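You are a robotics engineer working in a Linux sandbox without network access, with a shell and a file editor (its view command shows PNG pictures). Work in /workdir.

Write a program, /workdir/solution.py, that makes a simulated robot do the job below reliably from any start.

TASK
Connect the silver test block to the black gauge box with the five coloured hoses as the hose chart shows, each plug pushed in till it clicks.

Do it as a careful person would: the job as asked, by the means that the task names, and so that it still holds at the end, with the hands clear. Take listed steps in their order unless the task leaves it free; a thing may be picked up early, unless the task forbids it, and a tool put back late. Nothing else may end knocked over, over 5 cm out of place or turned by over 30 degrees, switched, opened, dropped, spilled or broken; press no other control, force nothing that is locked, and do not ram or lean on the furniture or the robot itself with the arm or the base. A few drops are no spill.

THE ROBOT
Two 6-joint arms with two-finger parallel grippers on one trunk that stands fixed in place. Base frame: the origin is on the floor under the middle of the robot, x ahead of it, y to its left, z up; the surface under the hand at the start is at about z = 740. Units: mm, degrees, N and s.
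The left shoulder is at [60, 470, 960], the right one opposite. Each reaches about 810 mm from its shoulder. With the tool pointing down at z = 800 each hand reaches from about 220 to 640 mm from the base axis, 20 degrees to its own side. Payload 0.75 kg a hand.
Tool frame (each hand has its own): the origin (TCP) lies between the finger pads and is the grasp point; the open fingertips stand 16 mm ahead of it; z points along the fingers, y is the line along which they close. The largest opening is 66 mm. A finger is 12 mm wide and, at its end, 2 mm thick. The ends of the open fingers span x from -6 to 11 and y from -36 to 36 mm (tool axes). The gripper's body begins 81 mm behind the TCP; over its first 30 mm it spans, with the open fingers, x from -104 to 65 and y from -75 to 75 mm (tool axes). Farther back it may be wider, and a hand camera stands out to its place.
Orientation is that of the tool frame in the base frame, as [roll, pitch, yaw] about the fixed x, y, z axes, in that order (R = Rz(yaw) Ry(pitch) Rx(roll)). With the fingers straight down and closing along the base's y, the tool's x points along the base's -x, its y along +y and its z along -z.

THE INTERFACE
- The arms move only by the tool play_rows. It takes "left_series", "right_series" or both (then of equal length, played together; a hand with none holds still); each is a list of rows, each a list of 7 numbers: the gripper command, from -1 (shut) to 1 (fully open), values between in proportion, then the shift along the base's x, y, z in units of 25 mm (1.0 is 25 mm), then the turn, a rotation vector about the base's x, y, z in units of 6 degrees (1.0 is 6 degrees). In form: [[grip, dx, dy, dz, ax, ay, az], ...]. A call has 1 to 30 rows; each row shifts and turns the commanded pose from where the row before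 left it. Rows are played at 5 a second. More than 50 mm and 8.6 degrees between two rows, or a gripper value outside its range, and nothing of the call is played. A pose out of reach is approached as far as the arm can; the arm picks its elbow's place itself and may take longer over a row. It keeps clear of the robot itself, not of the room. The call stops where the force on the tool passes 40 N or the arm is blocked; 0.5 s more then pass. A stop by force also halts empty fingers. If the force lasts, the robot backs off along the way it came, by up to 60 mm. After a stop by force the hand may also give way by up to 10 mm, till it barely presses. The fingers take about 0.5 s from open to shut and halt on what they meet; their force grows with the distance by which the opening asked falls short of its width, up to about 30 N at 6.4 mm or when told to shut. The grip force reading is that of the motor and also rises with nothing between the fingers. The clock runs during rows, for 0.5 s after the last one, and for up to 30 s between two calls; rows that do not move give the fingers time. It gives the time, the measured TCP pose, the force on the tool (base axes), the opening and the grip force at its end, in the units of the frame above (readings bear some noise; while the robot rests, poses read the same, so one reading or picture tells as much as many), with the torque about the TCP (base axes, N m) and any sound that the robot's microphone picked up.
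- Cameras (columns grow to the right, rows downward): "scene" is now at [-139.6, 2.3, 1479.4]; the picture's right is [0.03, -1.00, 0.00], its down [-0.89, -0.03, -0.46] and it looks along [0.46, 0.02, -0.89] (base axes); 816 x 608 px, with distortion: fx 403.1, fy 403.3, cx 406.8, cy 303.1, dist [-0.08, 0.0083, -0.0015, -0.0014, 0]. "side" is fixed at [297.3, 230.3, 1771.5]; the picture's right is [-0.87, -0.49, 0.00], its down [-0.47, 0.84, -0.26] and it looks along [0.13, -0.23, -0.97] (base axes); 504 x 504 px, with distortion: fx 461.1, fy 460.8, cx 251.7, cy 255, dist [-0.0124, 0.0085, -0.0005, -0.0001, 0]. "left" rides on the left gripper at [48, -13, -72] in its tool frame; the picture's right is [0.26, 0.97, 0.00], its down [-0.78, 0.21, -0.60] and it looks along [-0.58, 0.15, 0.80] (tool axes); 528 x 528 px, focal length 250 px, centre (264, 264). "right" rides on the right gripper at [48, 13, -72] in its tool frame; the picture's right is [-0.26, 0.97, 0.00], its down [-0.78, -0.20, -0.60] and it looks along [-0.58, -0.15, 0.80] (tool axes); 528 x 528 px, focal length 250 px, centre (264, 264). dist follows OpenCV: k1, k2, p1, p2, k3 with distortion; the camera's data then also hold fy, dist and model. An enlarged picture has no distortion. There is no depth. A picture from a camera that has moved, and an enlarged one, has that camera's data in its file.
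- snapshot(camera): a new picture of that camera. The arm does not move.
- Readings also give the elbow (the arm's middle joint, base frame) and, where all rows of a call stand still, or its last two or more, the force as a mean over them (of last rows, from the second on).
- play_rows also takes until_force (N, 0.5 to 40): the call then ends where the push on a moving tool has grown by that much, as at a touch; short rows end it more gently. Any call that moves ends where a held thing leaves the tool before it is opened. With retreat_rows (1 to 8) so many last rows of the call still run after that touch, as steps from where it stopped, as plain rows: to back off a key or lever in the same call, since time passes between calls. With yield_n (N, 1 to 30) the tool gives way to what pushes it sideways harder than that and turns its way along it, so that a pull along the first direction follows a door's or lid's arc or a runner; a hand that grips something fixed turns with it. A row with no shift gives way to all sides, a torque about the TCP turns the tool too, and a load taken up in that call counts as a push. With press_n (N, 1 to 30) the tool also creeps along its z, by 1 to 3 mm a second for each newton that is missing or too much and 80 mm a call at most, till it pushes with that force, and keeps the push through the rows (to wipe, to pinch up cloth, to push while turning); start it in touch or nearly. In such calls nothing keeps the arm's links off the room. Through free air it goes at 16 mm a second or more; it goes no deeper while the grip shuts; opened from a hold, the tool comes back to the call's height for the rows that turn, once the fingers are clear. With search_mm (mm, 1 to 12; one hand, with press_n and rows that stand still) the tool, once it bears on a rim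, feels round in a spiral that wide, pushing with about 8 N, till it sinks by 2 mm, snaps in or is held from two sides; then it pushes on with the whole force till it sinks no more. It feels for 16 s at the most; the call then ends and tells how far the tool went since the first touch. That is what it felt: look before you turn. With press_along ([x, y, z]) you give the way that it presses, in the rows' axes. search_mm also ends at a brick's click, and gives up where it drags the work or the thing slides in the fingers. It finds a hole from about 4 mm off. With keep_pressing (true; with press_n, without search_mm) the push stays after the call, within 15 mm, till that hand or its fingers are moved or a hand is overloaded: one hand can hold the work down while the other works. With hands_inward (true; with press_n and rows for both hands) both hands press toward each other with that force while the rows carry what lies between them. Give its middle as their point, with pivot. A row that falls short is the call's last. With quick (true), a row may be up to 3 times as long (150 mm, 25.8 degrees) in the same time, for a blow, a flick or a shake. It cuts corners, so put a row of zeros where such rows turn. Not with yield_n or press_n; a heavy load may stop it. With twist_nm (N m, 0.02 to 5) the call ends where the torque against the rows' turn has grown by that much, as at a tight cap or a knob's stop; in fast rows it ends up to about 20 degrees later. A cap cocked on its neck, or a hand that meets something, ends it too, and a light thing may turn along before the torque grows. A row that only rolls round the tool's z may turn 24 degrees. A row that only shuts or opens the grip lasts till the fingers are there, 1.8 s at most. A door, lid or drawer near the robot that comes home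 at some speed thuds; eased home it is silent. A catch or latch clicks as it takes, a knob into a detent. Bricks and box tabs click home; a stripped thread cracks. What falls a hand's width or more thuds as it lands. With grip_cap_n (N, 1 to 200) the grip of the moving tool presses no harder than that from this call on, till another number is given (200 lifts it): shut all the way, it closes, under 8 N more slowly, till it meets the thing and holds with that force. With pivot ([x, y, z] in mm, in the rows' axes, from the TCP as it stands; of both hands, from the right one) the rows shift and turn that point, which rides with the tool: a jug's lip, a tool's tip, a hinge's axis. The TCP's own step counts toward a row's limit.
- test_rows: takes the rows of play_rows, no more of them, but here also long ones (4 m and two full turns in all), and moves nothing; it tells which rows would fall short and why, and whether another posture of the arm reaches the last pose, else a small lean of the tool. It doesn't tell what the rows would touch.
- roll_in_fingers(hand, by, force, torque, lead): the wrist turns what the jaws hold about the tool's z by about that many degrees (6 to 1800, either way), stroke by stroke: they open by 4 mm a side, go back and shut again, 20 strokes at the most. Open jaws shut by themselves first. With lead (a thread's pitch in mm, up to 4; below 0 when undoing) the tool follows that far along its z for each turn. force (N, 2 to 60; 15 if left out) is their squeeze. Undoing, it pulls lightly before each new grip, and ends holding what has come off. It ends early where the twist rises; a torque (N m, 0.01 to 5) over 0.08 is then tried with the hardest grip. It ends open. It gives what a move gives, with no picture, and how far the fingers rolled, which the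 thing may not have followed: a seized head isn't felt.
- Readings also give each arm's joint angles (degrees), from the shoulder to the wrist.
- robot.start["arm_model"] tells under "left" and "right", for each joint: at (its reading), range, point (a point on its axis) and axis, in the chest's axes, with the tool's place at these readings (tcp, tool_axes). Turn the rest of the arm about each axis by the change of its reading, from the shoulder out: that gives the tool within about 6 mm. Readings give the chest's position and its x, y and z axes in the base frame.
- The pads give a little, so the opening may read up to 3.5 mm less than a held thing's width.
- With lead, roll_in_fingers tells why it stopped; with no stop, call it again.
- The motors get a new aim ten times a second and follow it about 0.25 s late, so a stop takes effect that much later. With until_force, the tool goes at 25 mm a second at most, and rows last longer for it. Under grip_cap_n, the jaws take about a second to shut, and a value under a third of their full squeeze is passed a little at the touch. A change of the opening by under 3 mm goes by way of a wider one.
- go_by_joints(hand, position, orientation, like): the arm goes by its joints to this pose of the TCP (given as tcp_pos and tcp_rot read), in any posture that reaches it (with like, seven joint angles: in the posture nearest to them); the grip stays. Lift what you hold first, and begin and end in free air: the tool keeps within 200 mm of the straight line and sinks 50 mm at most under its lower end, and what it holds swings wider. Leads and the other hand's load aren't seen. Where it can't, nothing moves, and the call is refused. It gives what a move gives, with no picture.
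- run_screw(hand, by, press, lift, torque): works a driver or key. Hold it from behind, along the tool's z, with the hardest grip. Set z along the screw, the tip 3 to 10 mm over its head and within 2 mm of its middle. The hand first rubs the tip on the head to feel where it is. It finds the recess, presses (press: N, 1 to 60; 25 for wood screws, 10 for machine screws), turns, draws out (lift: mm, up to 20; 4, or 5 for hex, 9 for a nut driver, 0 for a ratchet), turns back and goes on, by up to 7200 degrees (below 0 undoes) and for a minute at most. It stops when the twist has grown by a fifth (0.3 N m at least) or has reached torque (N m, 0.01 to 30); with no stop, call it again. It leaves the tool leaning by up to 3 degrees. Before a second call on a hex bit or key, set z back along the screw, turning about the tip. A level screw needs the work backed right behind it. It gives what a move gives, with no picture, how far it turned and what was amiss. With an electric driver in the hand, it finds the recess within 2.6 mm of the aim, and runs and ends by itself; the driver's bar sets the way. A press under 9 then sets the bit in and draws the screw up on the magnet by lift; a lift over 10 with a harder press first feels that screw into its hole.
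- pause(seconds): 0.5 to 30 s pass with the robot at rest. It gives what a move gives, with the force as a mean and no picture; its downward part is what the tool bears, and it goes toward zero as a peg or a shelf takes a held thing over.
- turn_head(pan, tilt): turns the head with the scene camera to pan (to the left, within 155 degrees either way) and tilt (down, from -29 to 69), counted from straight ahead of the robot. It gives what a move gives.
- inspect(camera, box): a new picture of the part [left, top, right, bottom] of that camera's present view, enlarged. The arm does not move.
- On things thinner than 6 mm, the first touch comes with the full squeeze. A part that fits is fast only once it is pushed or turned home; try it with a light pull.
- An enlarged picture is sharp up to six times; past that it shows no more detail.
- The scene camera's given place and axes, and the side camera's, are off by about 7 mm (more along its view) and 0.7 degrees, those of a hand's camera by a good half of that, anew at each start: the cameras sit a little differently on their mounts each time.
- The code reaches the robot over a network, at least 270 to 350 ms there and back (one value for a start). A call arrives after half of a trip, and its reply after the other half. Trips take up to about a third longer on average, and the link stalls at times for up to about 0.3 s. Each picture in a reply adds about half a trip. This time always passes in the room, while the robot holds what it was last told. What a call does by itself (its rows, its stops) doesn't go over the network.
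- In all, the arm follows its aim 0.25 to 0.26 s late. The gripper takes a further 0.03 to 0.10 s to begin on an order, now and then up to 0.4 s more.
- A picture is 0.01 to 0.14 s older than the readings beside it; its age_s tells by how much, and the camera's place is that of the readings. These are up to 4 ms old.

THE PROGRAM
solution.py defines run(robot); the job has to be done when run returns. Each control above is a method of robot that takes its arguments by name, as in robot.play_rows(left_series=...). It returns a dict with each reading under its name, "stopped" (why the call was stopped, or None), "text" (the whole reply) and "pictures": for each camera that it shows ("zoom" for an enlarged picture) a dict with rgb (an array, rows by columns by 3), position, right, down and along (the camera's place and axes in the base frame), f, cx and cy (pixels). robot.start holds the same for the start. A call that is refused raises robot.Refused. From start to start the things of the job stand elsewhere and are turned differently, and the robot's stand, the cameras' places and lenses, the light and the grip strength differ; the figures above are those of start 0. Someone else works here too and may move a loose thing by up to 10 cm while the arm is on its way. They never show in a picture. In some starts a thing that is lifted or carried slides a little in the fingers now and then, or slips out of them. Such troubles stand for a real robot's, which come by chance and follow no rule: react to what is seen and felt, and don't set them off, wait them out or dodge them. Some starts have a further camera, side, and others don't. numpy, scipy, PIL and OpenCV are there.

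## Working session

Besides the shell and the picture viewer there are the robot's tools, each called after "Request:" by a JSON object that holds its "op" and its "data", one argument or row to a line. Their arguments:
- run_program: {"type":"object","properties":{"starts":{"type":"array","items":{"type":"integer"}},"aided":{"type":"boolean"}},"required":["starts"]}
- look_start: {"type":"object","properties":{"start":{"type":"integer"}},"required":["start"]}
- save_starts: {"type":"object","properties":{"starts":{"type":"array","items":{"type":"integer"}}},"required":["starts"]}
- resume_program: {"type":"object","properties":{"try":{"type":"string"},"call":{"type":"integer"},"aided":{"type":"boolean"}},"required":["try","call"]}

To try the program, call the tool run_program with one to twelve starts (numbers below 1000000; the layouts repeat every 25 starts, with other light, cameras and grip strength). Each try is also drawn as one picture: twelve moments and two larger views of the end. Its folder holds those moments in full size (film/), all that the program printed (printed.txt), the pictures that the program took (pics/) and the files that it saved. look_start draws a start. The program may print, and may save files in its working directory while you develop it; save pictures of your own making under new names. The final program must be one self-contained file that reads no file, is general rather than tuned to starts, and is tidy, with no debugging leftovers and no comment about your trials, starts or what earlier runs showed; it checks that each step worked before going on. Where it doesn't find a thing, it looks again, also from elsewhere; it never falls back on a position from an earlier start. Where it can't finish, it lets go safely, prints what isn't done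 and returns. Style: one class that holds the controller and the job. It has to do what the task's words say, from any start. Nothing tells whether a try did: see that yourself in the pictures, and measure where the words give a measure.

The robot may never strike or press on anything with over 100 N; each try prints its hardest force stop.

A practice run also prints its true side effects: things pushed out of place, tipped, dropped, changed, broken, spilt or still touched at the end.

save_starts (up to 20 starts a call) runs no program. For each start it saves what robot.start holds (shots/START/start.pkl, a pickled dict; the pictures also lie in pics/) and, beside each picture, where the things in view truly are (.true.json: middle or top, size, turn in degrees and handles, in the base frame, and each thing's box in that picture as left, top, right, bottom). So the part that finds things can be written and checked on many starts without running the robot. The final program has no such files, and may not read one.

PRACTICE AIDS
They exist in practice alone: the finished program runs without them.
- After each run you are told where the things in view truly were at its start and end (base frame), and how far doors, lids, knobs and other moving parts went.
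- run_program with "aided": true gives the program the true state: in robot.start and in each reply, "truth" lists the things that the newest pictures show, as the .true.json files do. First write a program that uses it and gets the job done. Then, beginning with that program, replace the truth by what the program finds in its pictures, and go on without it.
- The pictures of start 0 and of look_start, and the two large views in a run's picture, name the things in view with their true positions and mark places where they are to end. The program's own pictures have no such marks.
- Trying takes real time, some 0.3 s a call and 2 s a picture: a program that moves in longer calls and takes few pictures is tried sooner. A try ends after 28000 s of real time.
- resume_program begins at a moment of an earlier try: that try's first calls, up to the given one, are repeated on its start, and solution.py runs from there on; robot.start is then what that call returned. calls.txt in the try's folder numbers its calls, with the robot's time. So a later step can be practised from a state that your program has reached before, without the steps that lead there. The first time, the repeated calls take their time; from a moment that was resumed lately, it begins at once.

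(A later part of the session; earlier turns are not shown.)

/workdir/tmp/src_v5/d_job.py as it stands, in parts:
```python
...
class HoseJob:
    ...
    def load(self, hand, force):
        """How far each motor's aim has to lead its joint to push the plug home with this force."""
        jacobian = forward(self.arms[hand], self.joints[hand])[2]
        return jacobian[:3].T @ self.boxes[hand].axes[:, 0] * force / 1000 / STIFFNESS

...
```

```bash
cd /workdir && sed -n 380,730p src/d_job.py; cat src/dev.py; cat tmp/ed.py
```

```text
        """Measures where the plug sits in the fingers, and tells whether it can be plugged in so."""
        gap, last = self.reply[f"{hand}_finger_gap"], self.held[hand]
        if not 12 < gap < 17.5:
            note("EMPTY", hand, gap)  #dbg
            return False
        view = view or self.look(hand, IN_HAND + lattice([-26, 26], [-12, 12], [-8, 10]))
        plug = fit_plug(view, colour, last.pos, last.axes)
        if plug.quality < max(0.6, last.quality - 0.05):
            plug = max(plug, seek_plug(view, colour, IN_HAND + [0, 0, 2], tool_axes(0, PITCH).T, 9, [0], range(-44, 21, 4)),
                       key=lambda found: found.quality)
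        note("held", hand, plug.pos, "pitch", self.pitch_in_hand(plug), "yaw", np.degrees(plug.axes[1, 0]), "q", plug.quality, "gap", gap); shot(view, plug)  #dbg
        if plug.quality > 0.45:
            self.held[hand] = plug
        if not (plug.quality > 0.45 and 14 < self.pitch_in_hand(plug) < 42 and plug.pos[2] < FINGER_TIP + 1.5): note("BADHOLD", hand)  #dbg
        return plug.quality > 0.45 and 14 < self.pitch_in_hand(plug) < 42 and plug.pos[2] < FINGER_TIP + 1.5

    @staticmethod
    def pitch_in_hand(plug):
        return np.degrees(np.arcsin(plug.axes[2, 0]))

    def pick(self, colour, plugs):
        """Takes up all these plugs, one with each hand, or none; returns the hands that failed."""
        pitch = {hand: self.posture(hand, colour)[0] for hand in plugs}
        self.hover({hand: (plug.pos + self.offset[hand], plug.yaw, pitch[hand]) for hand, plug in plugs.items()})
        lying = {hand: self.spot_plug(hand, colour, plug.pos + self.offset[hand], plug.yaw)
                 for hand, plug in plugs.items()}
        for hand in plugs:
            if lying[hand] and not self.offset[hand].any():
                self.offset[hand] = lying[hand][0] - plugs[hand].pos
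        failed = [hand for hand in plugs if not lying[hand]] or self.close_in(colour, lying, pitch)
        if not failed:
            self.grip(plugs, 0)
            down = {hand: self.pose[hand] for hand in plugs}
            self.move({hand: (pos + 45 * UP - 15 * lying[hand][1][:, 0], axes) for hand, (pos, axes) in down.items()},
                      step=15)
            for hand in plugs:
                self.held[hand] = SimpleNamespace(pos=IN_HAND, axes=tool_axes(0, pitch[hand]).T, quality=1)
            failed = [hand for hand in plugs if not self.check_hold(hand, colour)]
            if failed:
                self.move({hand: (pos + 5 * UP, axes) for hand, (pos, axes) in down.items()}, step=15)
        if failed:
            note("MISSED", failed)  #dbg
            self.let_go(list(plugs))
        return failed

    def let_go(self, hands, back=0.0):
        """Opens the fingers and draws them off, also back from the pin's side."""
        self.grip(hands, GRASP_OPENING)
        for hand in hands:
            self.held.pop(hand, None)
        self.move({hand: (self.pose[hand][0] + self.pose[hand][1] @ [back, 0, -55], self.pose[hand][1])
                   for hand in hands}, step=15)

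    # ------------------------------------------------------------ making room

    def clear_spot(self, hand, colour, stub=0.0):
        """Where a hand lets go so that the plug, stub from its fingers, lies free on the bench."""
        own = ndimage.binary_dilation(self.bench.maps[colour] > 0.4, disc(4))
        room = ndimage.distance_transform_edt(self.bench.bare | own)
        way = heading(LAY_YAW * SIDE[hand])[:, 0]
        spots = lattice(range(280, 521, 10), SIDE[hand] * np.arange(-20, 360, 10), [LYING_Z])
        score = np.min([np.minimum(room[cell_of(spots + k * way)], 40) for k in (-20, 0, 20, 35)], 0)
        score = score - 0.05 * distance(spots, [340, 200 * SIDE[hand]])
        other = OTHER[hand]
        if other in self.held or (colour, other) in self.latched:
            anchor = self.pose[other][0] if other in self.held else self.socket(other, colour)
            score -= np.maximum(0, distance(spots - stub * way, anchor) + stub - (HOSE_LENGTH - 60))
        return spots[score.argmax()] - stub * way + self.offset[hand] * [1, 1, 0]

    def lay_down(self, hand, colour, stub=0.0, pitch=0.0):
        """Puts what the hand holds on a clear spot of the bench."""
        if self.reply[f"{hand}_finger_gap"] > 1.5:
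            if hand in self.held:
                pitch = np.clip(self.pitch_in_hand(self.held[hand]), -10, 30)
            spot, axes = self.clear_spot(hand, colour, stub), tool_axes(LAY_YAW * SIDE[hand], pitch)
            note("LAY", hand, spot, stub)  #dbg
            start = self.pose[hand][0]
            lifted = start + 40 * unit((spot - start) * [1, 1, 0]) + UP * max(0, BENCH + 100 - start[2])
            if self.move({hand: (lifted, self.pose[hand][1])}, {hand: (spot + 90 * UP, axes)}, step=20):
                self.move({hand: (spot + 14 * UP, axes)}, step=15)
            else:
                self.move({hand: (np.r_[self.pose[hand][0][:2], CARRY_Z], self.pose[hand][1])}, step=15)
        self.let_go([hand])

    def room_on_hose(self, maps, colour):
        """How far each cell of this hose is from the other colours; zero off the hose."""
        others = np.max([maps[other] for other in COLOURS if other != colour], 0) > 0.5
        others = cv2.morphologyEx(others.astype(np.uint8), cv2.MORPH_OPEN, disc(1)) > 0
        return np.minimum(ndimage.distance_transform_edt(~others), 22) * (thin_parts(maps[colour]) > 0.5)

    def take_hose(self, hand, colour, place, yaw):
        """Grips the hose near this place; False if the fingers did not get it alone."""
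        place = np.r_[place + self.offset[hand][:2], HOSE_Z]
        self.hover({hand: (place, yaw, HOSE_PITCH)})
        _, corner, tones = self.look_down(hand, place, 45, HOSE_Z)
        room = self.room_on_hose({other: likeness(tones, other) for other in COLOURS}, colour)
        cells = np.argwhere(room > 0)
        if len(cells) < 50:
            return False
        best = cells[np.argmax(room[tuple(cells.T)] - 0.3 * distance(cells + corner, place))]
        near = cells[distance(cells, best) < 12]
        direction = np.r_[np.linalg.svd(near - near.mean(0), full_matrices=False)[2][0], 0]
        direction *= np.sign(direction @ heading(yaw)[:, 0])
        goal = self.grasp_pose(hand, np.r_[near.mean(0) + corner, HOSE_Z + self.offset[hand][2]], direction, HOSE_PITCH)
        note("take", hand, near.mean(0) + corner - place[:2], yaw_of(direction), room[tuple(best)], bool(goal))  #dbg
        if not goal:
            return False
        self.opening[hand] = NARROW_OPENING
        self.move({hand: (goal[0] - 25 * goal[1][:, 2], goal[1])}, step=12)
        self.move({hand: (goal[0] - 7 * UP, goal[1])}, step=6)
        self.grip([hand], 0)
        note("took", self.reply[f"{hand}_finger_gap"], self.reply[f"{hand}_ft_force"])  #dbg
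        return 2 < self.reply[f"{hand}_finger_gap"] < 9

    def fetch(self, hand, colour, course):
        """Draws a plug that cannot be gripped into the open by its hose."""
        course = course if hand == "left" else course[::-1]
        unseen = max(0, HOSE_LENGTH + 25 * len(self.open_ends(colour)) - length_of(course))
        room = self.room_on_hose(self.bench.maps, colour)[cell_of(course)]
        stubs = np.r_[0, np.cumsum(distance(course[1:], course[:-1]))] + unseen
        usable = [i for i in range(5, len(course) - 5, 4) if stubs[i] > 45 and room[i] > 8 and course[i][0] > 225]
        for i in sorted(usable, key=lambda i: stubs[i] - 8 * room[i])[:12]:
            direction = np.r_[unit(course[i - 5] - course[i + 5]), 0]
            if self.grasp_pose(hand, np.r_[course[i], HOSE_Z] + self.offset[hand], direction, HOSE_PITCH):
                note("FETCH", hand, colour, course[i], stubs[i], room[i])  #dbg
                if self.take_hose(hand, colour, course[i], yaw_of(direction)):
                    self.lay_down(hand, colour, min(stubs[i], 300), HOSE_PITCH)
                    self.misses[colour, hand] = 0
                else:
                    self.let_go([hand])
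                return True
        return False

    # ------------------------------------------------------------ plugging in

    def facing(self, hand, socket, true_axes, gap, aside=0.0):
        """The pose, as read, that holds the pin gap before the socket and aside of the line of sight."""
        plug, inward = self.held[hand], self.boxes[hand].axes[:, 0]
        true_axes = turn_onto(true_axes @ plug.axes[:, 0], inward) @ true_axes
        tip = plug.pos + PIN_TIP * plug.axes[:, 0] + [0, aside, 0]
        return socket - gap * inward - true_axes @ tip, true_axes @ self.skew[hand].T

    def sight_line(self, hand):
        """How far aside of the pin a socket has to be for the camera to see it between the fingers."""
        eye = self.camera[hand].pos[1]
        return np.sign(eye) * np.clip(22 - 2.1 * abs(eye), -10, 0)

    def carry(self, colour):
        """Takes the held plugs before their sockets; False if the hose caught on something."""
        ready = {}
        for hand in self.held:
            axes = tool_axes(yaw_of(self.boxes[hand].axes[:, 0]), *self.posture(hand, colour))
            pos, axes = self.facing(hand, self.socket(hand, colour) + self.offset[hand], axes, 60, self.sight_line(hand))
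            ready[hand] = np.r_[pos[:2], CARRY_Z], axes
        now = {hand: self.pose[hand] for hand in ready}
        if len(ready) == 2:
            # High and near the robot, other loops slide off it; laid down going forward, it pushes none away.
            stages = [{hand: (np.r_[max(pos[0] - 30, 260), pos[1], BENCH + 140], axes) for hand, (pos, axes) in now.items()},
                      {hand: (np.r_[np.clip(pos[0], 260, 300), pos[1], BENCH + 280], axes) for hand, (pos, axes) in now.items()},
                      {hand: (np.r_[max(pos[0] - 150, 270), pos[1], BENCH + 230], axes) for hand, (pos, axes) in ready.items()}]
        else:
            stages = [{hand: (np.r_[(pos[:2] * 3 + ready[hand][0][:2]) / 4, BENCH + 130], axes)
                       for hand, (pos, axes) in now.items()},
                      {hand: (pos + [-40, 0, 55], axes) for hand, (pos, axes) in ready.items()}]
        if self.move(*stages, ready, step=25):
            return True
        lost = [hand for hand in ready if self.reply[f"{hand}_finger_gap"] < 3]
        if lost:
            self.let_go(lost)
        return bool(lost) and (not self.held or self.carry(colour))

    def find_socket(self, hand, colour, guess, spread, reach):
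        """Measures plug and socket in one picture, and from the socket the tool's true axes."""
        pos, axes = self.pose[hand]
        box, plug = self.boxes[hand], self.held[hand]
        near = (guess - pos) @ axes @ self.skew[hand]
        view = self.look(hand, np.vstack([plug.pos + lattice([-16, 22], [-9, 9], [-9, 9]),
                                          near + (11 + reach / 2) * lattice([0], [-1, 1], [-1, 1])]))
        if not self.check_hold(hand, colour, view):
            raise BadHold
        plug = self.held[hand]
        self.hide_fingers(view, hand)
        for length, radius in ((13.0, 8.7), (PIN_TIP, 3.2)):
            hide(view, np.array([heading(0, roll) @ [x, 0, radius] for x in (0, length)
                                 for roll in range(0, 360, 30)]) @ plug.axes.T + plug.pos)
        pos, axes = self.pose[hand]
        true_axes = axes @ self.skew[hand]
        found = fit(view, socket_outline, likeness(view.tones, "brass"), (guess - pos) @ true_axes,
                    true_axes.T @ box.axes, [spread] * 3 + [min(spread / 2, 4)] * 3, reach)
        note("socket", hand, "q", found.quality, "shown", found.shown, "sd", found.sd[:3], np.degrees(found.sd[3:]), "rel", plug.axes.T @ (found.pos - plug.pos)); shot(view, found)  #dbg
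        if found.quality < 0.3 or found.shown < 0.25:
            return None
        true_axes = box.axes @ found.axes.T
        self.skew[hand] = axes.T @ true_axes
        note("   at", pos + true_axes @ found.pos, pos + true_axes @ found.pos - guess, "skew", np.degrees(turn_between(np.eye(3), self.skew[hand])))  #dbg
        return pos + true_axes @ found.pos

    def true_axes(self, hand):
        return self.pose[hand][1] @ self.skew[hand]

    def mouth(self, hand, socket):
        """Where the tool is when the pin is at the mouth of the socket."""
        plug = self.held[hand]
        return socket - self.true_axes(hand) @ (plug.pos + PIN_TIP * plug.axes[:, 0])

    def line_up(self, hand, colour):
        """Brings the pin just before its socket, and returns where that is."""
        guess, inward = self.socket(hand, colour) + self.offset[hand], self.boxes[hand].axes[:, 0]
        socket = None
        for aside in (0, 10, -10):
            self.move(*({hand: self.facing(hand, guess, self.true_axes(hand), gap, self.sight_line(hand) + aside)}
                        for gap in (52, 38)), step=10)
            socket = self.find_socket(hand, colour, guess, 10, 16)
            if socket is not None:
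                break
        if socket is None:
            return None
        self.offset[hand] = self.offset[hand] + socket - guess
        self.move({hand: self.facing(hand, socket, self.true_axes(hand), 22, 0.6 * self.sight_line(hand))}, step=4)
        socket = self.find_socket(hand, colour, socket, 3, 4)
        if socket is None:
            return None
        self.move({hand: self.facing(hand, socket, self.true_axes(hand), 14)}, step=4)
        self.glide(hand, self.mouth(hand, socket) - 10 * inward)
        closer = self.find_socket(hand, colour, socket, 1.2, 0)
        socket = socket if closer is None else closer
        for gap in (7, 4.5, 2.5, 1):
            self.glide(hand, self.mouth(hand, socket) - gap * inward)
        note("lined", self.boxes[hand].axes.T @ self.true_axes(hand) @ self.held[hand].axes[:, 0] * 57.3, "q", np.degrees(self.joints[hand]))  #dbg
        return socket

    def load(self, hand, force):
        """How far each motor's aim has to lead its joint to push the plug home with this force."""
        jacobian = forward(self.arms[hand], self.joints[hand])[2]
        return jacobian[:3].T @ self.boxes[hand].axes[:, 0] * force / 1000 / STIFFNESS

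    def astray(self, hand, socket):
        """Depth of the pin, and how far it is to the left of and above the socket's axis."""
        return (self.pose[hand][0] - self.mouth(hand, socket)) @ self.boxes[hand].axes

    def slide_in(self, hand, socket):
        """Slides the pin in as far as the catch with a few newtons; False if it meets the rim."""
        inward, clicks = self.boxes[hand].axes[:, 0], self.clicks
        force, short = 0.0, 0.0
        for _ in range(14):
            depth = self.astray(hand, socket)[0]
            change = self.joint_step(hand, (2 - 0.9 * short) * inward)
            force += 0.8 * short
            aim = self.aim[hand] + change if short else self.step_aim(hand, change)[0]
            if not self.pull_joints(hand, aim + self.load(hand, 0.8 * short)):
                break
            short = np.clip(2 + depth - self.astray(hand, socket)[0], 0.01, 2)
            note("  slide F %.1f" % force, self.astray(hand, socket), "lead", np.degrees(self.aim[hand] - self.joints[hand]), self.reply[hand + "_ft_force"], self.reply.get("heard") or "")  #dbg
            if self.clicks > clicks or force > 6 or self.astray(hand, socket)[0] > SEAT + 2 - 1.75 * short:
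                break
        return self.astray(hand, socket)[0] > SEAT - 3

    def press_home(self, hand, socket):
        """Raises the push step by step till the catch clicks."""
        clicks, start = self.clicks, self.astray(hand, socket)[0]
        for _ in range(8):
            change = self.joint_step(hand, 0.4 * self.boxes[hand].axes[:, 0])
            moving = self.pull_joints(hand, self.aim[hand] + change + self.load(hand, 2))
            note("  press", self.astray(hand, socket), "lead", np.degrees(self.aim[hand] - self.joints[hand]), self.reply[hand + "_ft_force"], self.reply.get("heard") or "")  #dbg
            if self.clicks > clicks or not moving or self.astray(hand, socket)[0] > start + 6:
                break
        self.pull_joints(hand, self.joints[hand])

    def plug_in(self, hand, colour):
        """Latches the held plug in its socket and lets go of it; False if that did not work."""
        for _ in range(3):
            clicks = self.clicks
            try:
                socket = self.line_up(hand, colour)
            except BadHold:
                break
            if socket is not None:
                seated = self.slide_in(hand, socket)
                if seated and self.clicks == clicks:
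                    self.press_home(hand, socket)
                self.pull_joints(hand, self.joints[hand])
                note("RESULT", colour, hand, "lean", self.posture(hand, colour), "seated", seated, "click", self.clicks > clicks, self.astray(hand, socket))  #dbg
                if self.clicks > clicks:
                    self.latched.add((colour, hand))
                    self.let_go([hand], back=8)
                    return True
            else: note("NOSOCKET", hand)  #dbg
            self.move({hand: (self.pose[hand][0] - 25 * self.boxes[hand].axes[:, 0], self.pose[hand][1])}, step=6)
        return False

    # ------------------------------------------------------------ the whole job

    def next_hose(self, hoses):
        """The first hose of the order in which the hoses get least in each other's way."""
        outwards = -np.array([self.boxes[hand].axes[:2, 0] for hand in HANDS])
        costs = {}
        for first, hose in hoses.items():
            sockets = np.array([self.socket(hand, first)[:2] for hand in HANDS])
            loop = np.vstack([sockets + 15 * outwards, hose_loop(sockets + 38 * outwards, outwards)])
            doubt = 10 + 0.07 * cdist(loop, sockets).min(1)
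            for later, other in hoses.items():
                gaps = [np.maximum(distance(loop, plug.pos) - 16, 0) for plug in other.plugs.values()]
                costs[first, later] = (
                    sum(8 * np.exp(-0.5 * (gap / doubt) ** 2).max() for gap in gaps)
                    + sum(10 * (later in plug.under) for plug in hose.plugs.values()) + 4 * (later in hose.under)
                    + 3 * self.setbacks[first] + 0.003 * (other.course[:, 0].mean() - hose.course[:, 0].mean()))
        order = min(permutations(hoses), key=lambda order: sum(
            costs[first, later] for i, first in enumerate(order) for later in order[i + 1:]))
        note("order", order, [round(costs[a, b], 1) for i, a in enumerate(order) for b in order[i + 1:]])  #dbg
        return order[0]

    def serve(self, colour, hose):
        """Connects a hose, or first brings an end of it to where its plug can be gripped."""
        note("==== connect", colour)  #dbg
        for hand in self.open_ends(colour):
            plug = hose.plugs.get(hand)
            if (not plug or plug.under or self.misses[colour, hand] > 1) and self.fetch(hand, colour, hose.course):
                return
        if not hose.plugs:
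            return
        for hand in self.pick(colour, hose.plugs):
            self.misses[colour, hand] += 1
        if self.held and self.carry(colour):
            for hand in list(self.held):
                self.plug_in(hand, colour)
        for hand in list(self.held):
            self.lay_down(hand, colour)

    def run(self):
        self.calibrate()
        for rounds_left in range(ROUNDS, -1, -1):
            self.park()
            if not self.survey():
                print("The test block or the gauge box is not to be found.")
                break
            hoses = {colour: self.find_hose(colour) for colour in COLOURS if self.open_ends(colour)}
            hoses = {colour: hose for colour, hose in hoses.items() if hose}
            if not hoses or not rounds_left:
                break
            colour = self.next_hose(hoses)
            before = len(self.latched)
            self.serve(colour, hoses[colour])
            self.setbacks[colour] += 0.5 * (len(self.latched) == before)
        missing = [f"{colour} hose at the {BOX_NAME[hand]}" for colour in COLOURS for hand in self.open_ends(colour)]
        print("Not connected: " + ", ".join(missing) if missing else "All five hoses are connected.")


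def run(robot):
    HoseJob(robot).run()


# ======== dev only
import pickle, traceback, os
np.set_printoptions(precision=2, suppress=True, linewidth=220)
cv2.setNumThreads(1)
_dbg = open('dbg.txt', 'w'); _job = []; _log = []; _shots = [0]
def note(*a):
    t = _job[0].reply['t'] if _job and hasattr(_job[0], 'reply') else 0
    print('%5.1f' % t, *[('%.2f' % x if isinstance(x, (float, np.floating)) else x) for x in a], file=_dbg, flush=True)
def shot(view, found):
    im = np.clip(255 * (view.rgb / 255) ** 0.7, 0, 255).astype('uint8')
    edge = cv2.morphologyEx(view.clear, cv2.MORPH_GRADIENT, np.ones((2, 2))) > 0
    im[edge] = (0, 160, 255)
    for u, w in zip(project(view, found.points @ found.axes.T + found.pos), found.support):
        cv2.circle(im, tuple(np.round(u * 8).astype(int).tolist()), 10, (255, 0, 255) if w > 0.25 else (255, 255, 0), -1, cv2.LINE_AA, 3)
    _shots[0] += 1
    cv2.imwrite('o%03d.jpg' % _shots[0], im[:, :, ::-1], [1, 85]); print('      -> o%03d' % _shots[0], file=_dbg)
_kept = []; _zooms = [0]
def keep(view, *args):
    _kept.append((_zooms[0] - 1, _job[0].reply['t'], {h: _job[0].reply[h + '_finger_gap'] for h in HANDS}, dict(_job[0].mat), view.pos, view.axes, view.f, view.centre, bool(view.clear.min() < 1), args))
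class _Robot:
    def __init__(s, r): s._r = r; s.start = r.start; s.Refused = r.Refused; s.n = 0
    def __getattr__(s, name):
        def call(**kw):
            r = getattr(s._r, name)(**kw); s.n += 1; _zooms[0] += name == 'inspect'
            rec = {k: v for k, v in r.items() if k not in ('pictures', 'text')}
            rec['pics'] = {k: {a: b for a, b in p.items() if a != 'rgb'} for k, p in (r.get('pictures') or {}).items()}
            _log.append((name, kw, rec))
            if r.get('heard'): note('HEARD', r['heard'], 'call', s.n)
            if name == 'test_rows' and 'every row is in reach' not in r['text']: note('test_rows:', r['text'][:200].replace('\n', ' '))
            return r
        return call
def run(robot):
    job = HoseJob.__new__(HoseJob); _job.append(job)
    try:
        job.__init__(_Robot(robot)); job.run()
    except Exception:
        print(traceback.format_exc()[-900:]); note(traceback.format_exc())
    finally:
        pickle.dump(_kept, open('kept.pkl', 'wb'))
        pickle.dump((robot.start['arm_model'], _log), open('log.pkl', 'wb'))
def sub(path, old, new):
    s=open(path).read(); assert s.count(old)==1,(old,s.count(old)); open(path,'w').write(s.replace(old,new))
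def cut(path, start, end, new):
    s=open(path).read(); i=s.index(start); j=s.index(end,i); open(path,'w').write(s[:i]+new+s[j:])
H,G,V,J,D='src/a_head.py','src/b_geo.py','src/c_vis.py','src/d_job.py','src/dev.py'
```

```bash
cd /workdir; ls runs | tail -30; ls runs/027* | head -40; cat tmp/s.py; cat tmp/w.sh; cat tmp/oo.sh; cat tmp/o.py
```

```text
023_start1
023_start2
024_start0
024_start1
024_start10
024_start11
024_start2
024_start3
024_start4
024_start5
024_start6
024_start7
024_start8
024_start9
025_start0
026_start10
026_start14
026_start3
027_start12
027_start13
027_start14
027_start15
027_start16
027_start17
027_start18
027_start20
027_start21
027_start22
027_start23
027_start24
runs/027_start12:
calls.txt
dbg.txt
film
film.png
kept.pkl
log.pkl
o001.jpg
o002.jpg
o003.jpg
o004.jpg
o005.jpg
o006.jpg
o007.jpg
o008.jpg
o009.jpg
o010.jpg
o011.jpg
o012.jpg
o013.jpg
o014.jpg
o015.jpg
o016.jpg
o017.jpg
o018.jpg
o019.jpg
o020.jpg
o021.jpg
o022.jpg
o023.jpg
o024.jpg
o025.jpg
o026.jpg
o027.jpg
o028.jpg
o029.jpg
o030.jpg
o031.jpg
o032.jpg
o033.jpg
# s.py run [starts] : compact story of each try
import sys,glob,re
for d in sorted(glob.glob(f'runs/{sys.argv[1]}_start*'),key=lambda d:int(d.split('start')[1])):
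    s=d.split('start')[1]
    if sys.argv[2:] and s not in sys.argv[2:]: continue
    out=[]
    for l in open(d+'/dbg.txt'):
        w=l.split()
        if '====' in l: out.append(f'\n   [{w[0]} {" ".join(w[3:])}]')
        elif 'RESULT' in l:
            ok='click True' in l; a=re.findall(r'\[([^\]]*)\]',l)[-1].split()
            out.append(w[3][0].upper()+('+' if ok else ('s' if 'seated True' in l else 'x'))+('' if ok and abs(float(a[0])-9.7)<1.5 and max(abs(float(x)) for x in a[1:])<1.2 else '@%s(%.1f,%.1f,%.1f)'%(w[0],*map(float,a))))
        elif len(w)>1 and w[1].isupper() and w[1] not in('HEARD',) and w[1].isalpha(): out.append(w[1]+'@'+w[0])
        elif 'HEARD' in l and 'snap' not in l: out.append(w[2]+'@'+w[0])
        elif 'spot' in l and '[]' in l: out.append('nospot'+w[2][0])
        elif 'Traceback' in l: out.append('CRASH')
    print(s,' '.join(out).replace('\n   ',''))
#!/bin/bash
# w.sh run_start t0 t1 [exclude-regex]
awk -v a=$2 -v b=$3 '$1=="->"{if(p)printf " %s", $2; next} {p=($1>=a && $1<=b)} p{printf "\n%s",$0}' runs/$1/dbg.txt | grep -v "${4:- move \| glide \|  at }" | sed 's/np.float32//g; s/array//g; s/  */ /g' | cut -c1-${5:-170}
#!/bin/bash
# oo.sh run_start t0 t1 regex -> run:n,n
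echo -n "$1:"; awk -v a=$2 -v b=$3 -v r="$4" '$1=="->"{if(p)print substr($2,2)+0; next} {p=($1>=a && $1<=b && $0~r)}' runs/$1/dbg.txt | paste -sd,
# o.py cols size run:num ... -> tmp/a.png
import sys,cv2,numpy as np,glob
cols,size=int(sys.argv[1]),int(sys.argv[2]); ims=[]
for a in sys.argv[3:]:
    r,ns=a.split(':')
    for n in ns.split(','):
        im=cv2.imread(f'runs/{r}/o{int(n):03d}.jpg'); s=size/max(im.shape[:2]); im=cv2.resize(im,None,fx=s,fy=s,interpolation=cv2.INTER_AREA)
        c=np.zeros((size,size,3),'uint8'); c[:im.shape[0],:im.shape[1]]=im[:size,:size]; cv2.putText(c,f'{r} {n}',(3,14),0,0.5,(255,0,255)); ims.append(c)
while len(ims)%cols: ims.append(np.zeros_like(ims[0]))
cv2.imwrite('tmp/a.png',np.vstack([np.hstack(ims[i:i+cols]) for i in range(0,len(ims),cols)]))
```

View /workdir/start0/pics/000_scene.png

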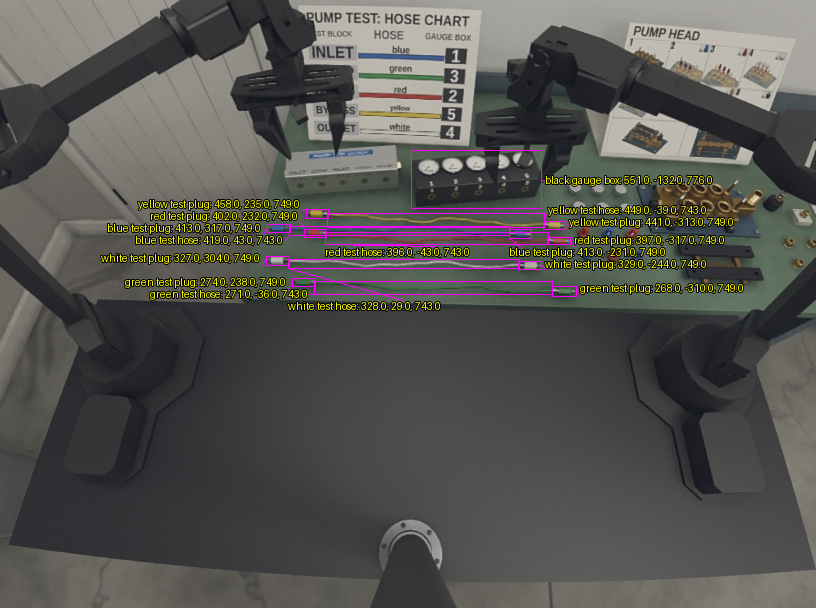

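```bash
cd /workdir && python3 - <<'E'
import pickle,glob,collections,re
c=collections.Counter()
for d in sorted(glob.glob('runs/027_start*')):
    m,log=pickle.load(open(d+'/log.pkl','rb'))
    for name,kw,rec in log:
        for k in rec:
            if 'reach' in k or 'short' in k or 'row' in k:
                c[(name,re.sub(r'[-\d.]+','#',k)[:150],re.sub(r'[-\d.]+','#',str(rec[k]))[:200])]+=1
        if rec.get('stopped'): c[('STOP',re.sub(r'[-\d.]+','#',rec['stopped'])[:200])]+=1
for k,v in c.most_common(25): print(v,k)
E
python3 tmp/s.py 027; grep -h "test_rows:" runs/027*/dbg.txt | sed 's/[-0-9.]\+/#/g' | sort | uniq -c | sort -rn | head
```

```text
348 ('test_rows', 'every row is in reach', '')
67 ('test_rows', 'left hand would fall short', 'row # (row #: joint # at its end (# is at the shoulder); short by # mm and # degrees; another posture of the arm reaches the last pose)')
40 ('test_rows', 'right hand would fall short', "row # (row #: the arm would meet the robot's body; short by # mm and # degrees; no clear posture reaches the last pose from here; it does with the tool turned by [#, #, #] degrees about the base axes)")
32 ('test_rows', 'left hand would fall short', 'row # (row #: joint # at its end (# is at the shoulder); short by # mm and # degrees; no clear posture reaches the last pose from here)')
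28 ('test_rows', 'left hand would fall short', "row # (row #: the arm would meet the robot's body; short by # mm and # degrees; no clear posture reaches the last pose from here; it does with the tool turned by [#, #, #] degrees about the base axes)")
19 ('test_rows', 'left hand would fall short', 'row # (row #: joint # at its end (# is at the shoulder); short by # mm and # degrees; no clear posture reaches the last pose from here; it does with the tool turned by [#, #, #] degrees about the base')
6 ('play_rows', 'stopped in row # (right hand)', 'the force on the tool passed its limit at # N (the readings are from after the stop); the commanded pose is now the measured one')
6 ('STOP', 'stopped in row # (right hand): the force on the tool passed its limit at # N (the readings are from after the stop); the commanded pose is now the measured one')
5 ('play_rows', 'left hand out of reach, approached as far as the arm can', 'row # (row #: joint # at its end (# is at the shoulder); short by # mm and # degrees)')
5 ('play_rows', 'left hand out of reach, approached as far as the arm can', "row # (row #: the arm would meet the robot's body; short by # mm and # degrees)")
3 ('play_rows', 'stopped in row # (left hand)', 'the force on the tool passed its limit at # N (the readings are from after the stop); the commanded pose is now the measured one')
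3 ('STOP', 'stopped in row # (left hand): the force on the tool passed its limit at # N (the readings are from after the stop); the commanded pose is now the measured one')
3 ('play_rows', 'right hand out of reach, approached as far as the arm can', "row # (row #: the arm would meet the robot's body; short by # mm and # degrees)")
3 ('play_rows', 'left hand out of reach, approached as far as the arm can', 'row # (row #: the arm is stretched; short by # mm and # degrees)')
2 ('test_rows', 'left hand would fall short', 'row # (row #: joint #, # at its end (# is at the shoulder); short by # mm and # degrees; another posture of the arm reaches the last pose)')
1 ('test_rows', 'right hand would fall short', 'row # (row #: joint # at its end (# is at the shoulder); short by # mm and # degrees; another posture of the arm reaches the last pose)')
1 ('test_rows', 'right hand would fall short', "row # (row #: the arm can't take that pose from this posture; short by # mm and # degrees; another posture of the arm reaches the last pose)")
12 [10.8 yellow] Lx@84.8(2.6,-2.7,-1.1) Lx@113.8(2.2,-1.8,-0.8) Lx@142.9(1.3,-1.0,-2.8) R+@174.0(12.0,0.0,0.5) LAY@177.4 [192.2 yellow] Lx@245.3(2.3,-2.2,-2.2) Lx@273.0(-0.4,-2.0,-2.1) Lx@301.9(2.1,-1.1,-2.7) LAY@304.2 [318.2 white] L+@384.3(11.9,0.3,-0.5) R+ [423.7 yellow] Lx@475.8(0.1,-1.1,-2.0) Lx@504.7(0.2,-2.3,-2.5) Lx@533.9(1.4,-1.1,-2.0) LAY@536.2 [550.3 yellow] Lx@603.6(0.5,-1.2,-2.9) Lx@631.3(-0.1,-1.8,-2.5) Lx@660.4(-0.1,-1.6,-3.2) LAY@662.7 [676.9 green] MISSED@704.2 [712.1 yellow] Lx@763.2(1.0,-1.7,-3.6) Lx@792.1(1.2,-1.8,-2.9) Lx@821.0(0.5,-1.3,-1.9) LAY@823.3 [837.2 yellow] Lx@890.0(0.8,-2.2,-2.9) Lx@919.6(1.6,-1.8,-1.0) Lx@949.2(2.3,-2.0,-1.5) LAY@951.5 [965.6 red] R+@1030.9(12.2,-0.8,0.1) L+@1062.7(10.2,-0.4,-1.4)
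13 [10.7 red] L+ R+@108.3(11.8,0.3,-0.3) [116.2 blue] R+ L+@213.6(12.6,0.7,0.1) [221.2 white] BADHOLD@244.2 MISSED@247.9 [255.5 yellow] MISSED@263.9 [272.6 green] R+@336.0(11.3,-0.0,-0.7) L+ [374.8 white] L+@437.6(12.8,0.2,-0.7) R+@470.9(11.5,0.1,0.1) [479.2 yellow] MISSED@486.7 [495.1 yellow] FETCH@495.1 [510.4 yellow] FETCH@510.4
14 [10.4 white] L+ R+ [118.0 blue] R+ L+ [219.0 yellow] MISSED@236.4 [247.1 red] FETCH@247.1 LAY@263.2 [276.5 yellow] MISSED@284.6 [293.4 red] STOPPED@332.2 LAY@332.2 LAY@340.7 [355.0 red] R+ L+ [452.6 green] R+ L+ [565.8 yellow] FETCH@565.8 STOPPED@579.1
15 [10.5 red] BADHOLD@35.5 MISSED@39.6 [47.3 yellow] L+@115.0(11.5,0.6,0.1) R+ [155.1 white] L+ R+@247.8(12.0,0.2,-0.5) [255.2 green] L+@325.2(11.2,0.1,0.4) R+@357.3(11.9,-0.2,0.4) [363.9 red] STOPPED@387.6 R+@428.4(11.3,0.2,-0.5) L+ [465.5 blue] FETCH@465.5 STOPPED@479.3 [485.8 blue] FETCH@485.8 STOPPED@500.4 LAY@500.4 [512.3 blue] L+@577.8(11.5,0.2,-0.6) BADHOLD@584.1 LAY@584.1 [600.4 blue] R+
16 [11.2 yellow] L+ R+@116.3(11.9,-0.3,-0.1) [124.0 green] L+ R+@223.0(11.7,-0.3,-0.2) [230.6 red] R+ L+ [340.2 blue] L+ R+ [447.8 white] R+@515.1(11.7,-0.1,0.2) BADHOLD@520.9 LAY@520.9 [536.6 white] L+
17 [10.7 yellow] L+ NOSOCKET@89.7 NOSOCKET@100.2 NOSOCKET@110.8 LAY@113.7 [128.8 yellow] NOSOCKET@163.5 NOSOCKET@174.0 NOSOCKET@184.7 LAY@187.6 [202.2 yellow] NOSOCKET@236.9 NOSOCKET@247.5 NOSOCKET@258.0 LAY@260.9 [275.9 red] STOPPED@310.4 MISSED@313.5 STOPPED@315.7 [329.8 yellow] NOSOCKET@363.6 NOSOCKET@374.2 NOSOCKET@384.7 LAY@387.6 [402.9 red] NOSOCKET@444.6 R+ L+ [518.3 blue] R+ L+ [626.0 green] R+ L+ [742.0 yellow] R+
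18 [10.8 yellow] L+ R+ [116.4 red] L+@181.4(11.2,0.6,0.3) R+ [221.6 white] thud@253.9 L+@287.7(12.5,1.1,-1.1) R+@321.5(11.2,-0.1,0.6) [329.7 blue] BADHOLD@351.1 MISSED@354.8 [361.9 blue] L+ R+@458.0(11.6,-0.3,-0.1)
20 [10.5 yellow] L+ R+@103.6(11.3,0.1,0.7) [110.9 red] R+ L+ [210.7 white] L+@279.1(11.4,0.4,-0.4) R+@311.0(12.0,-0.2,0.2) [318.4 blue] R+ L+ [417.2 green] R+@479.4(11.9,-0.1,-0.2) L+@511.7(11.7,0.3,-0.4)
21 [10.8 red] L+ R+ [118.0 blue] thud@141.8 L+@184.2(11.6,-0.2,0.1) R+ [223.7 yellow] BADHOLD@280.4 R+@315.8(11.3,-0.2,-0.4) LAY@319.2 [335.2 yellow] L+ [414.3 white] L+ R+ [514.9 green] R+@585.3(11.6,0.1,0.5) L+
22 [10.9 blue] L+ R+ [113.7 yellow] FETCH@113.7 LAY@129.5 [144.7 yellow] R+ L+ [250.7 red] STOPPED@275.4 R+ L+ [366.7 green] MISSED@395.0 [403.1 white] L+@470.8(12.0,0.3,0.1) R+ [512.0 green] L+ R+
23 [10.7 yellow] Ls@96.3(26.8,1.8,13.3) BADHOLD@101.7 R+ LAY@135.6 [151.0 yellow] MISSED@160.6 [177.4 yellow] MISSED@187.6 [203.9 white] BADHOLD@227.6 MISSED@231.4 [239.7 yellow] FETCH@239.7 LAY@257.3 [268.0 white] R+ BADHOLD@337.9 LAY@337.9 [353.1 white] L+@407.2(11.3,-0.2,-0.5) [415.1 green] L+ R+ [518.2 blue] STOPPED@542.9 L+ R+@623.9(13.8,-0.0,2.2)
24 [10.6 yellow] R+ L+ [118.4 red] R+ L+@213.2(12.2,0.9,0.3) [221.1 blue] MISSED@229.5 [238.2 white] L+ R+ [341.0 blue] MISSED@348.5 [356.9 blue] FETCH@356.9 [372.4 blue] FETCH@372.4 [388.1 blue] FETCH@388.1 [403.8 blue] FETCH@403.8
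     67 # test_rows: left hand would fall short: row # (row #: joint # at its end (# is at the shoulder); short by # mm and # degrees; another posture of the arm reaches the last pose)
     32 # test_rows: left hand would fall short: row # (row #: joint # at its end (# is at the shoulder); short by # mm and # degrees; no clear posture reaches the last pose from here)
     31 # test_rows: right hand would fall short: row # (row #: the arm would meet the robot's body; short by # mm and # degrees; no clear posture reaches the last pose from here; it does with the tool turned by [#
     25 # test_rows: left hand would fall short: row # (row #: the arm would meet the robot's body; short by # mm and # degrees; no clear posture reaches the last pose from here; it does with the tool turned by [#
     13 # test_rows: left hand would fall short: row # (row #: joint # at its end (# is at the shoulder); short by # mm and # degrees; no clear posture reaches the last pose from here; it does with the tool turned by
      9 # test_rows: right hand would fall short: row # (row #: the arm would meet the robot's body; short by # mm and # degrees; no clear posture reaches the last pose from here; it does with the tool turned by [#,
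      4 # test_rows: left hand would fall short: row # (row #: joint # at its end (# is at the shoulder); short by # mm and # degrees; no clear posture reaches the last pose from here; it does with the tool turned b
      3 # test_rows: left hand would fall short: row # (row #: the arm would meet the robot's body; short by # mm and # degrees; no clear posture reaches the last pose from here; it does with the tool turned by [#,
      2 # test_rows: left hand would fall short: row # (row #: joint #, # at its end (# is at the shoulder); short by # mm and # degrees; another posture of the arm reaches the last pose)
      1 # test_rows: right hand would fall short: row # (row #: the arm can't take that pose from this posture; short by # mm and # degrees; another posture of the arm reaches the last pose)
```

```bash
cd /workdir && python3 - <<'E'
import pickle,glob,collections,re,numpy as np
np.set_printoptions(precision=0,suppress=True,linewidth=200)
for d in sorted(glob.glob('runs/027_start*')):
    m,log=pickle.load(open(d+'/log.pkl','rb'))
    for name,kw,rec in log:
        for k in rec:
            if 'out of reach' in k:
                h=k.split()[0]
                print(d[-2:],rec['t'],h,len(kw[h+'_series']),rec[k][:110],np.array(rec[h+'_tcp_pos']),np.array(rec[h+'_tcp_rot']),np.array(rec[h+'_joint angles']))
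print(m['left']); print(m['right'])
E
```

```text
14 301.7 left 20 row 15 (row 15: joint 6 at its end (1 is at the shoulder); short by 3.0 mm and 1.0 degrees) [264. 199. 886.] [178.  22. -59.] [ 53.  19.   0. 101.  -0.  82. 175.]
14 312.5 left 7 row 6 (row 6: joint 6 at its end (1 is at the shoulder); short by 4.0 mm and 1.0 degrees) [245. 167. 765.] [169.  25. -54.] [ 53.  37.   0.  99.  11.  68. 175.]
14 325.8 left 30 row 7 (row 7: joint 6 at its end (1 is at the shoulder); short by 13.0 mm and 1.0 degrees) [263. 153. 908.] [164.  24. -56.] [ 50.  25.   0.  89.  13.  91. 175.]
14 471.1 left 6 row 5 (row 5: the arm would meet the robot's body; short by 10.0 mm and 1.0 degrees) [255. 298. 764.] [179.  23. -93.] [ 52.  24.   0. 128. -19.  49. 154.]
15 274.4 left 6 row 5 (row 5: the arm would meet the robot's body; short by 5.0 mm and 0.0 degrees) [223. 194. 764.] [171.  20. -92.] [ 61.  31.   0. 110.  -3.  60. 152.]
17 647.2 left 6 row 5 (row 5: the arm would meet the robot's body; short by 4.0 mm and 1.0 degrees) [246. 368. 767.] [170.  25. -98.] [ 42.  20.   0. 136. -20.  48. 143.]
21 233.7 left 22 row 21 (row 21: joint 2 at its end (1 is at the shoulder); short by 17.0 mm and 0.0 degrees) [412.  34. 824.] [ 180.   24. -115.] [ 58.  69.   0.  22. -20. 102. 121.]
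21 248.9 right 6 row 5 (row 5: the arm would meet the robot's body; short by 5.0 mm and 2.0 degrees) [ 249. -498.  764.] [-178.   23.   86.] [ 14.  14.   0. 151. -43.  32. 148.]
21 273.2 left 30 row 11 (row 11: the arm is stretched; short by 8.0 mm and 0.0 degrees) [ 323.   -8. 1014.] [-165.   23. -112.] [ 70.  54.   0.  15. -29. 114. 124.]
21 275.8 left 11 row 7 (row 7: the arm is stretched; short by 10.0 mm and 0.0 degrees) [410.  -6. 911.] [-166.   23. -115.] [ 62.  65.   0.  15. -27. 102. 119.]
22 385.9 right 6 row 5 (row 5: the arm would meet the robot's body; short by 4.0 mm and 1.0 degrees) [ 237. -392.  766.] [-170.   24.   97.] [ 38.  18.   0. 141. -20.  44. 141.]
22 531.5 right 6 row 5 (row 5: the arm would meet the robot's body; short by 3.0 mm and 1.0 degrees) [ 239. -394.  766.] [-170.   24.   97.] [ 38.  18.   0. 141. -21.  44. 141.]
22 536.4 left 4 row 3 (row 3: the arm would meet the robot's body; short by 1.0 mm and 3.0 degrees) [245. 143. 756.] [177.  18. -99.] [ 64.  37.   0. 100.  -8.  60. 151.]
23 263.1 left 9 row 6 (row 6: joint 2 at its end (1 is at the shoulder); short by 9.0 mm and 0.0 degrees) [404.  -7. 788.] [-179.    7. -100.] [ 56.  70.   0.  23.  -6.  91. 136.]
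23 268.0 left 17 row 3 (row 3: the arm is stretched; short by 12.0 mm and 0.0 degrees) [391.   0. 875.] [-180.    8. -100.] [ 57.  68.   0.  12.  -6. 106. 135.]
23 337.9 left 8 row 4 (row 4: the arm would meet the robot's body; short by 10.0 mm and 1.0 degrees) [219.  47. 802.] [-180.   20.  178.] [ 78.  30.   0. 101. -27.  46.  94.]
{'at': [33.17, -3.55, 0.0, 89.92, 0.05, 94.34, 33.08], 'range': [[-175.0, 175.0], [-104.0, 70.0], [0.0, 0.0], [2.0, 178.0], [-175.0, 175.0], [-105.0, 126.0], [-175.0, 175.0]], 'point': [[60.0, 470.0, -48.0], [60.0, 470.0, 0.0], [60.0, 470.0, 0.0], [94.2, 447.6, 303.1], [261.3, 338.4, 315.8], [344.8, 283.8, 322.1], [343.7, 284.4, 217.3]], 'axis': [[0.0, 0.0, -1.0], [0.5472, 0.837, 0.0], [0.0, 0.0, 0.0], [0.5472, 0.837, 0.0], [-0.8353, 0.5461, -0.0633], [0.5472, 0.837, -0.0009], [0.0109, -0.006, 0.9999]], 'slides': [False, False, False, False, False, False, False], 'tcp': [342.7, 285.0, 122.4], 'tool_axes': [[-0.9999, 0.0008, 0.0101], [0.0008, 1.0, 0.006], [-0.0101, 0.006, -0.9999]]}
{'at': [55.38, 33.76, 0.0, 49.41, -0.01, 97.6, 55.21], 'range': [[-175.0, 175.0], [-104.0, 70.0], [0.0, 0.0], [2.0, 178.0], [-175.0, 175.0], [-105.0, 126.0], [-175.0, 175.0]], 'point': [[60.0, -470.0, -48.1], [60.0, -470.0, 0.0], [60.0, -470.0, 0.0], [182.8, -292.0, 216.3], [295.7, -128.6, 240.1], [352.1, -46.9, 252.0], [351.3, -48.1, 147.2]], 'axis': [[0.0, 0.0, 1.0], [-0.823, 0.5681, 0.0], [0.0, 0.0, 0.0], [-0.823, 0.5681, 0.0], [0.5641, 0.8171, 0.1188], [-0.8229, 0.5681, -0.0001], [-0.0076, -0.0112, -0.9999]], 'slides': [False, False, False, False, False, False, False], 'tcp': [350.6, -49.2, 52.2], 'tool_axes': [[-1.0, -0.0022, 0.0069], [-0.0022, 0.9999, -0.0112], [-0.0068, -0.0112, -0.9999]]}
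```

```bash
cd /workdir && cat tmp/lay.py; python3 tmp/lay.py 4 8 19 2>&1 | head -40; cat tmp/sv.py; ls shots/4 shots/4/pics; ls runs/024_start4/pics | head -8
```

```text
exec(open('tmp/k.py').read())
import json
def things(s):
    out=[]
    for f in glob.glob(f'shots/{s}/pics/*.true.json'):
        T=json.load(open(f)); T=T if isinstance(T,list) else T.get('things')
        for t in T:
            if not any(t['name']==u['name'] and t.get('centre')==u.get('centre') for u in out): out.append(t)
    return out
def boxes_of(s):
    o={t['name']:t for t in things(s)}; B={}
    for h,n,d in (('left','silver test block',40),('right','black gauge box',45)):
        if n in o:
            t=o[n]; A=heading(t['yaw']%180-90); B[h]=SimpleNamespace(pos=np.r_[np.array(t['centre'][:2])-d*A[:2,0],776],axes=A,t=t)
    return B
st=pickle.load(open('shots/0/start.pkl','rb'))
ARMS={h:make_arm(st['arm_model'][h],np.array(st['chest position'])) for h in HANDS}
# sv.py cols width run:t ... : survey top views (x up, y left) at the surveys nearest those times
exec(open('tmp/k.py').read())
import json
def surveys(run):
    am,log=pickle.load(open(f'runs/{run}/log.pkl','rb'))
    Z=sorted(glob.glob(f'runs/{run}/pics/*_zoom.png'),key=lambda p:int(p.split('/')[-1].split('_')[0]))
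    out=[];k=0;t=0
    for n,kw,r in log:
        t=r.get('t',t)
        if n=='inspect':
            if kw['camera']=='scene':
                p=dict(r['pics']['zoom'],file=Z[k])
                if out and out[-1][0]==t: out[-1][1].append(p)
                else: out.append((t,[p]))
            k+=1
    return out
def load(p): return dict(p,rgb=cv2.imread(p['file'])[:,:,::-1])
if __name__=='__main__':
    ims=[]
    for a in sys.argv[3:]:
        run,ts=a.split(':'); S=surveys(run)
        for t in ts.split(','):
            tt,P=min(S,key=lambda s:abs(s[0]-float(t))); V=[make_view(load(p),0) for p in P]
            for v in V: v.tones=v.rgb
            im=top_view(V,LYING_Z)[::-1,::-1,::-1]; im=np.clip(255*(im/255)**0.8,0,255).astype('uint8')
            w=int(sys.argv[2]); im=cv2.resize(im,(w,w*MAP_SIZE[0]//MAP_SIZE[1]),interpolation=cv2.INTER_AREA); cv2.putText(im,f'{run} {tt}',(3,14),0,0.5,(255,0,255)); ims.append(im)
    grid(ims,int(sys.argv[1]))
shots/4:
pics
start.pkl

shots/4/pics:
000_left.json
000_left.png
000_left.true.json
000_right.json
000_right.png
000_right.true.json
000_scene.json
000_scene.png
000_scene.true.json
000_side.json
000_side.png
000_side.true.json
000_left.json
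000_left.png
000_right.json
000_right.png
000_scene.json
000_scene.png
000_side.json
000_side.png
```

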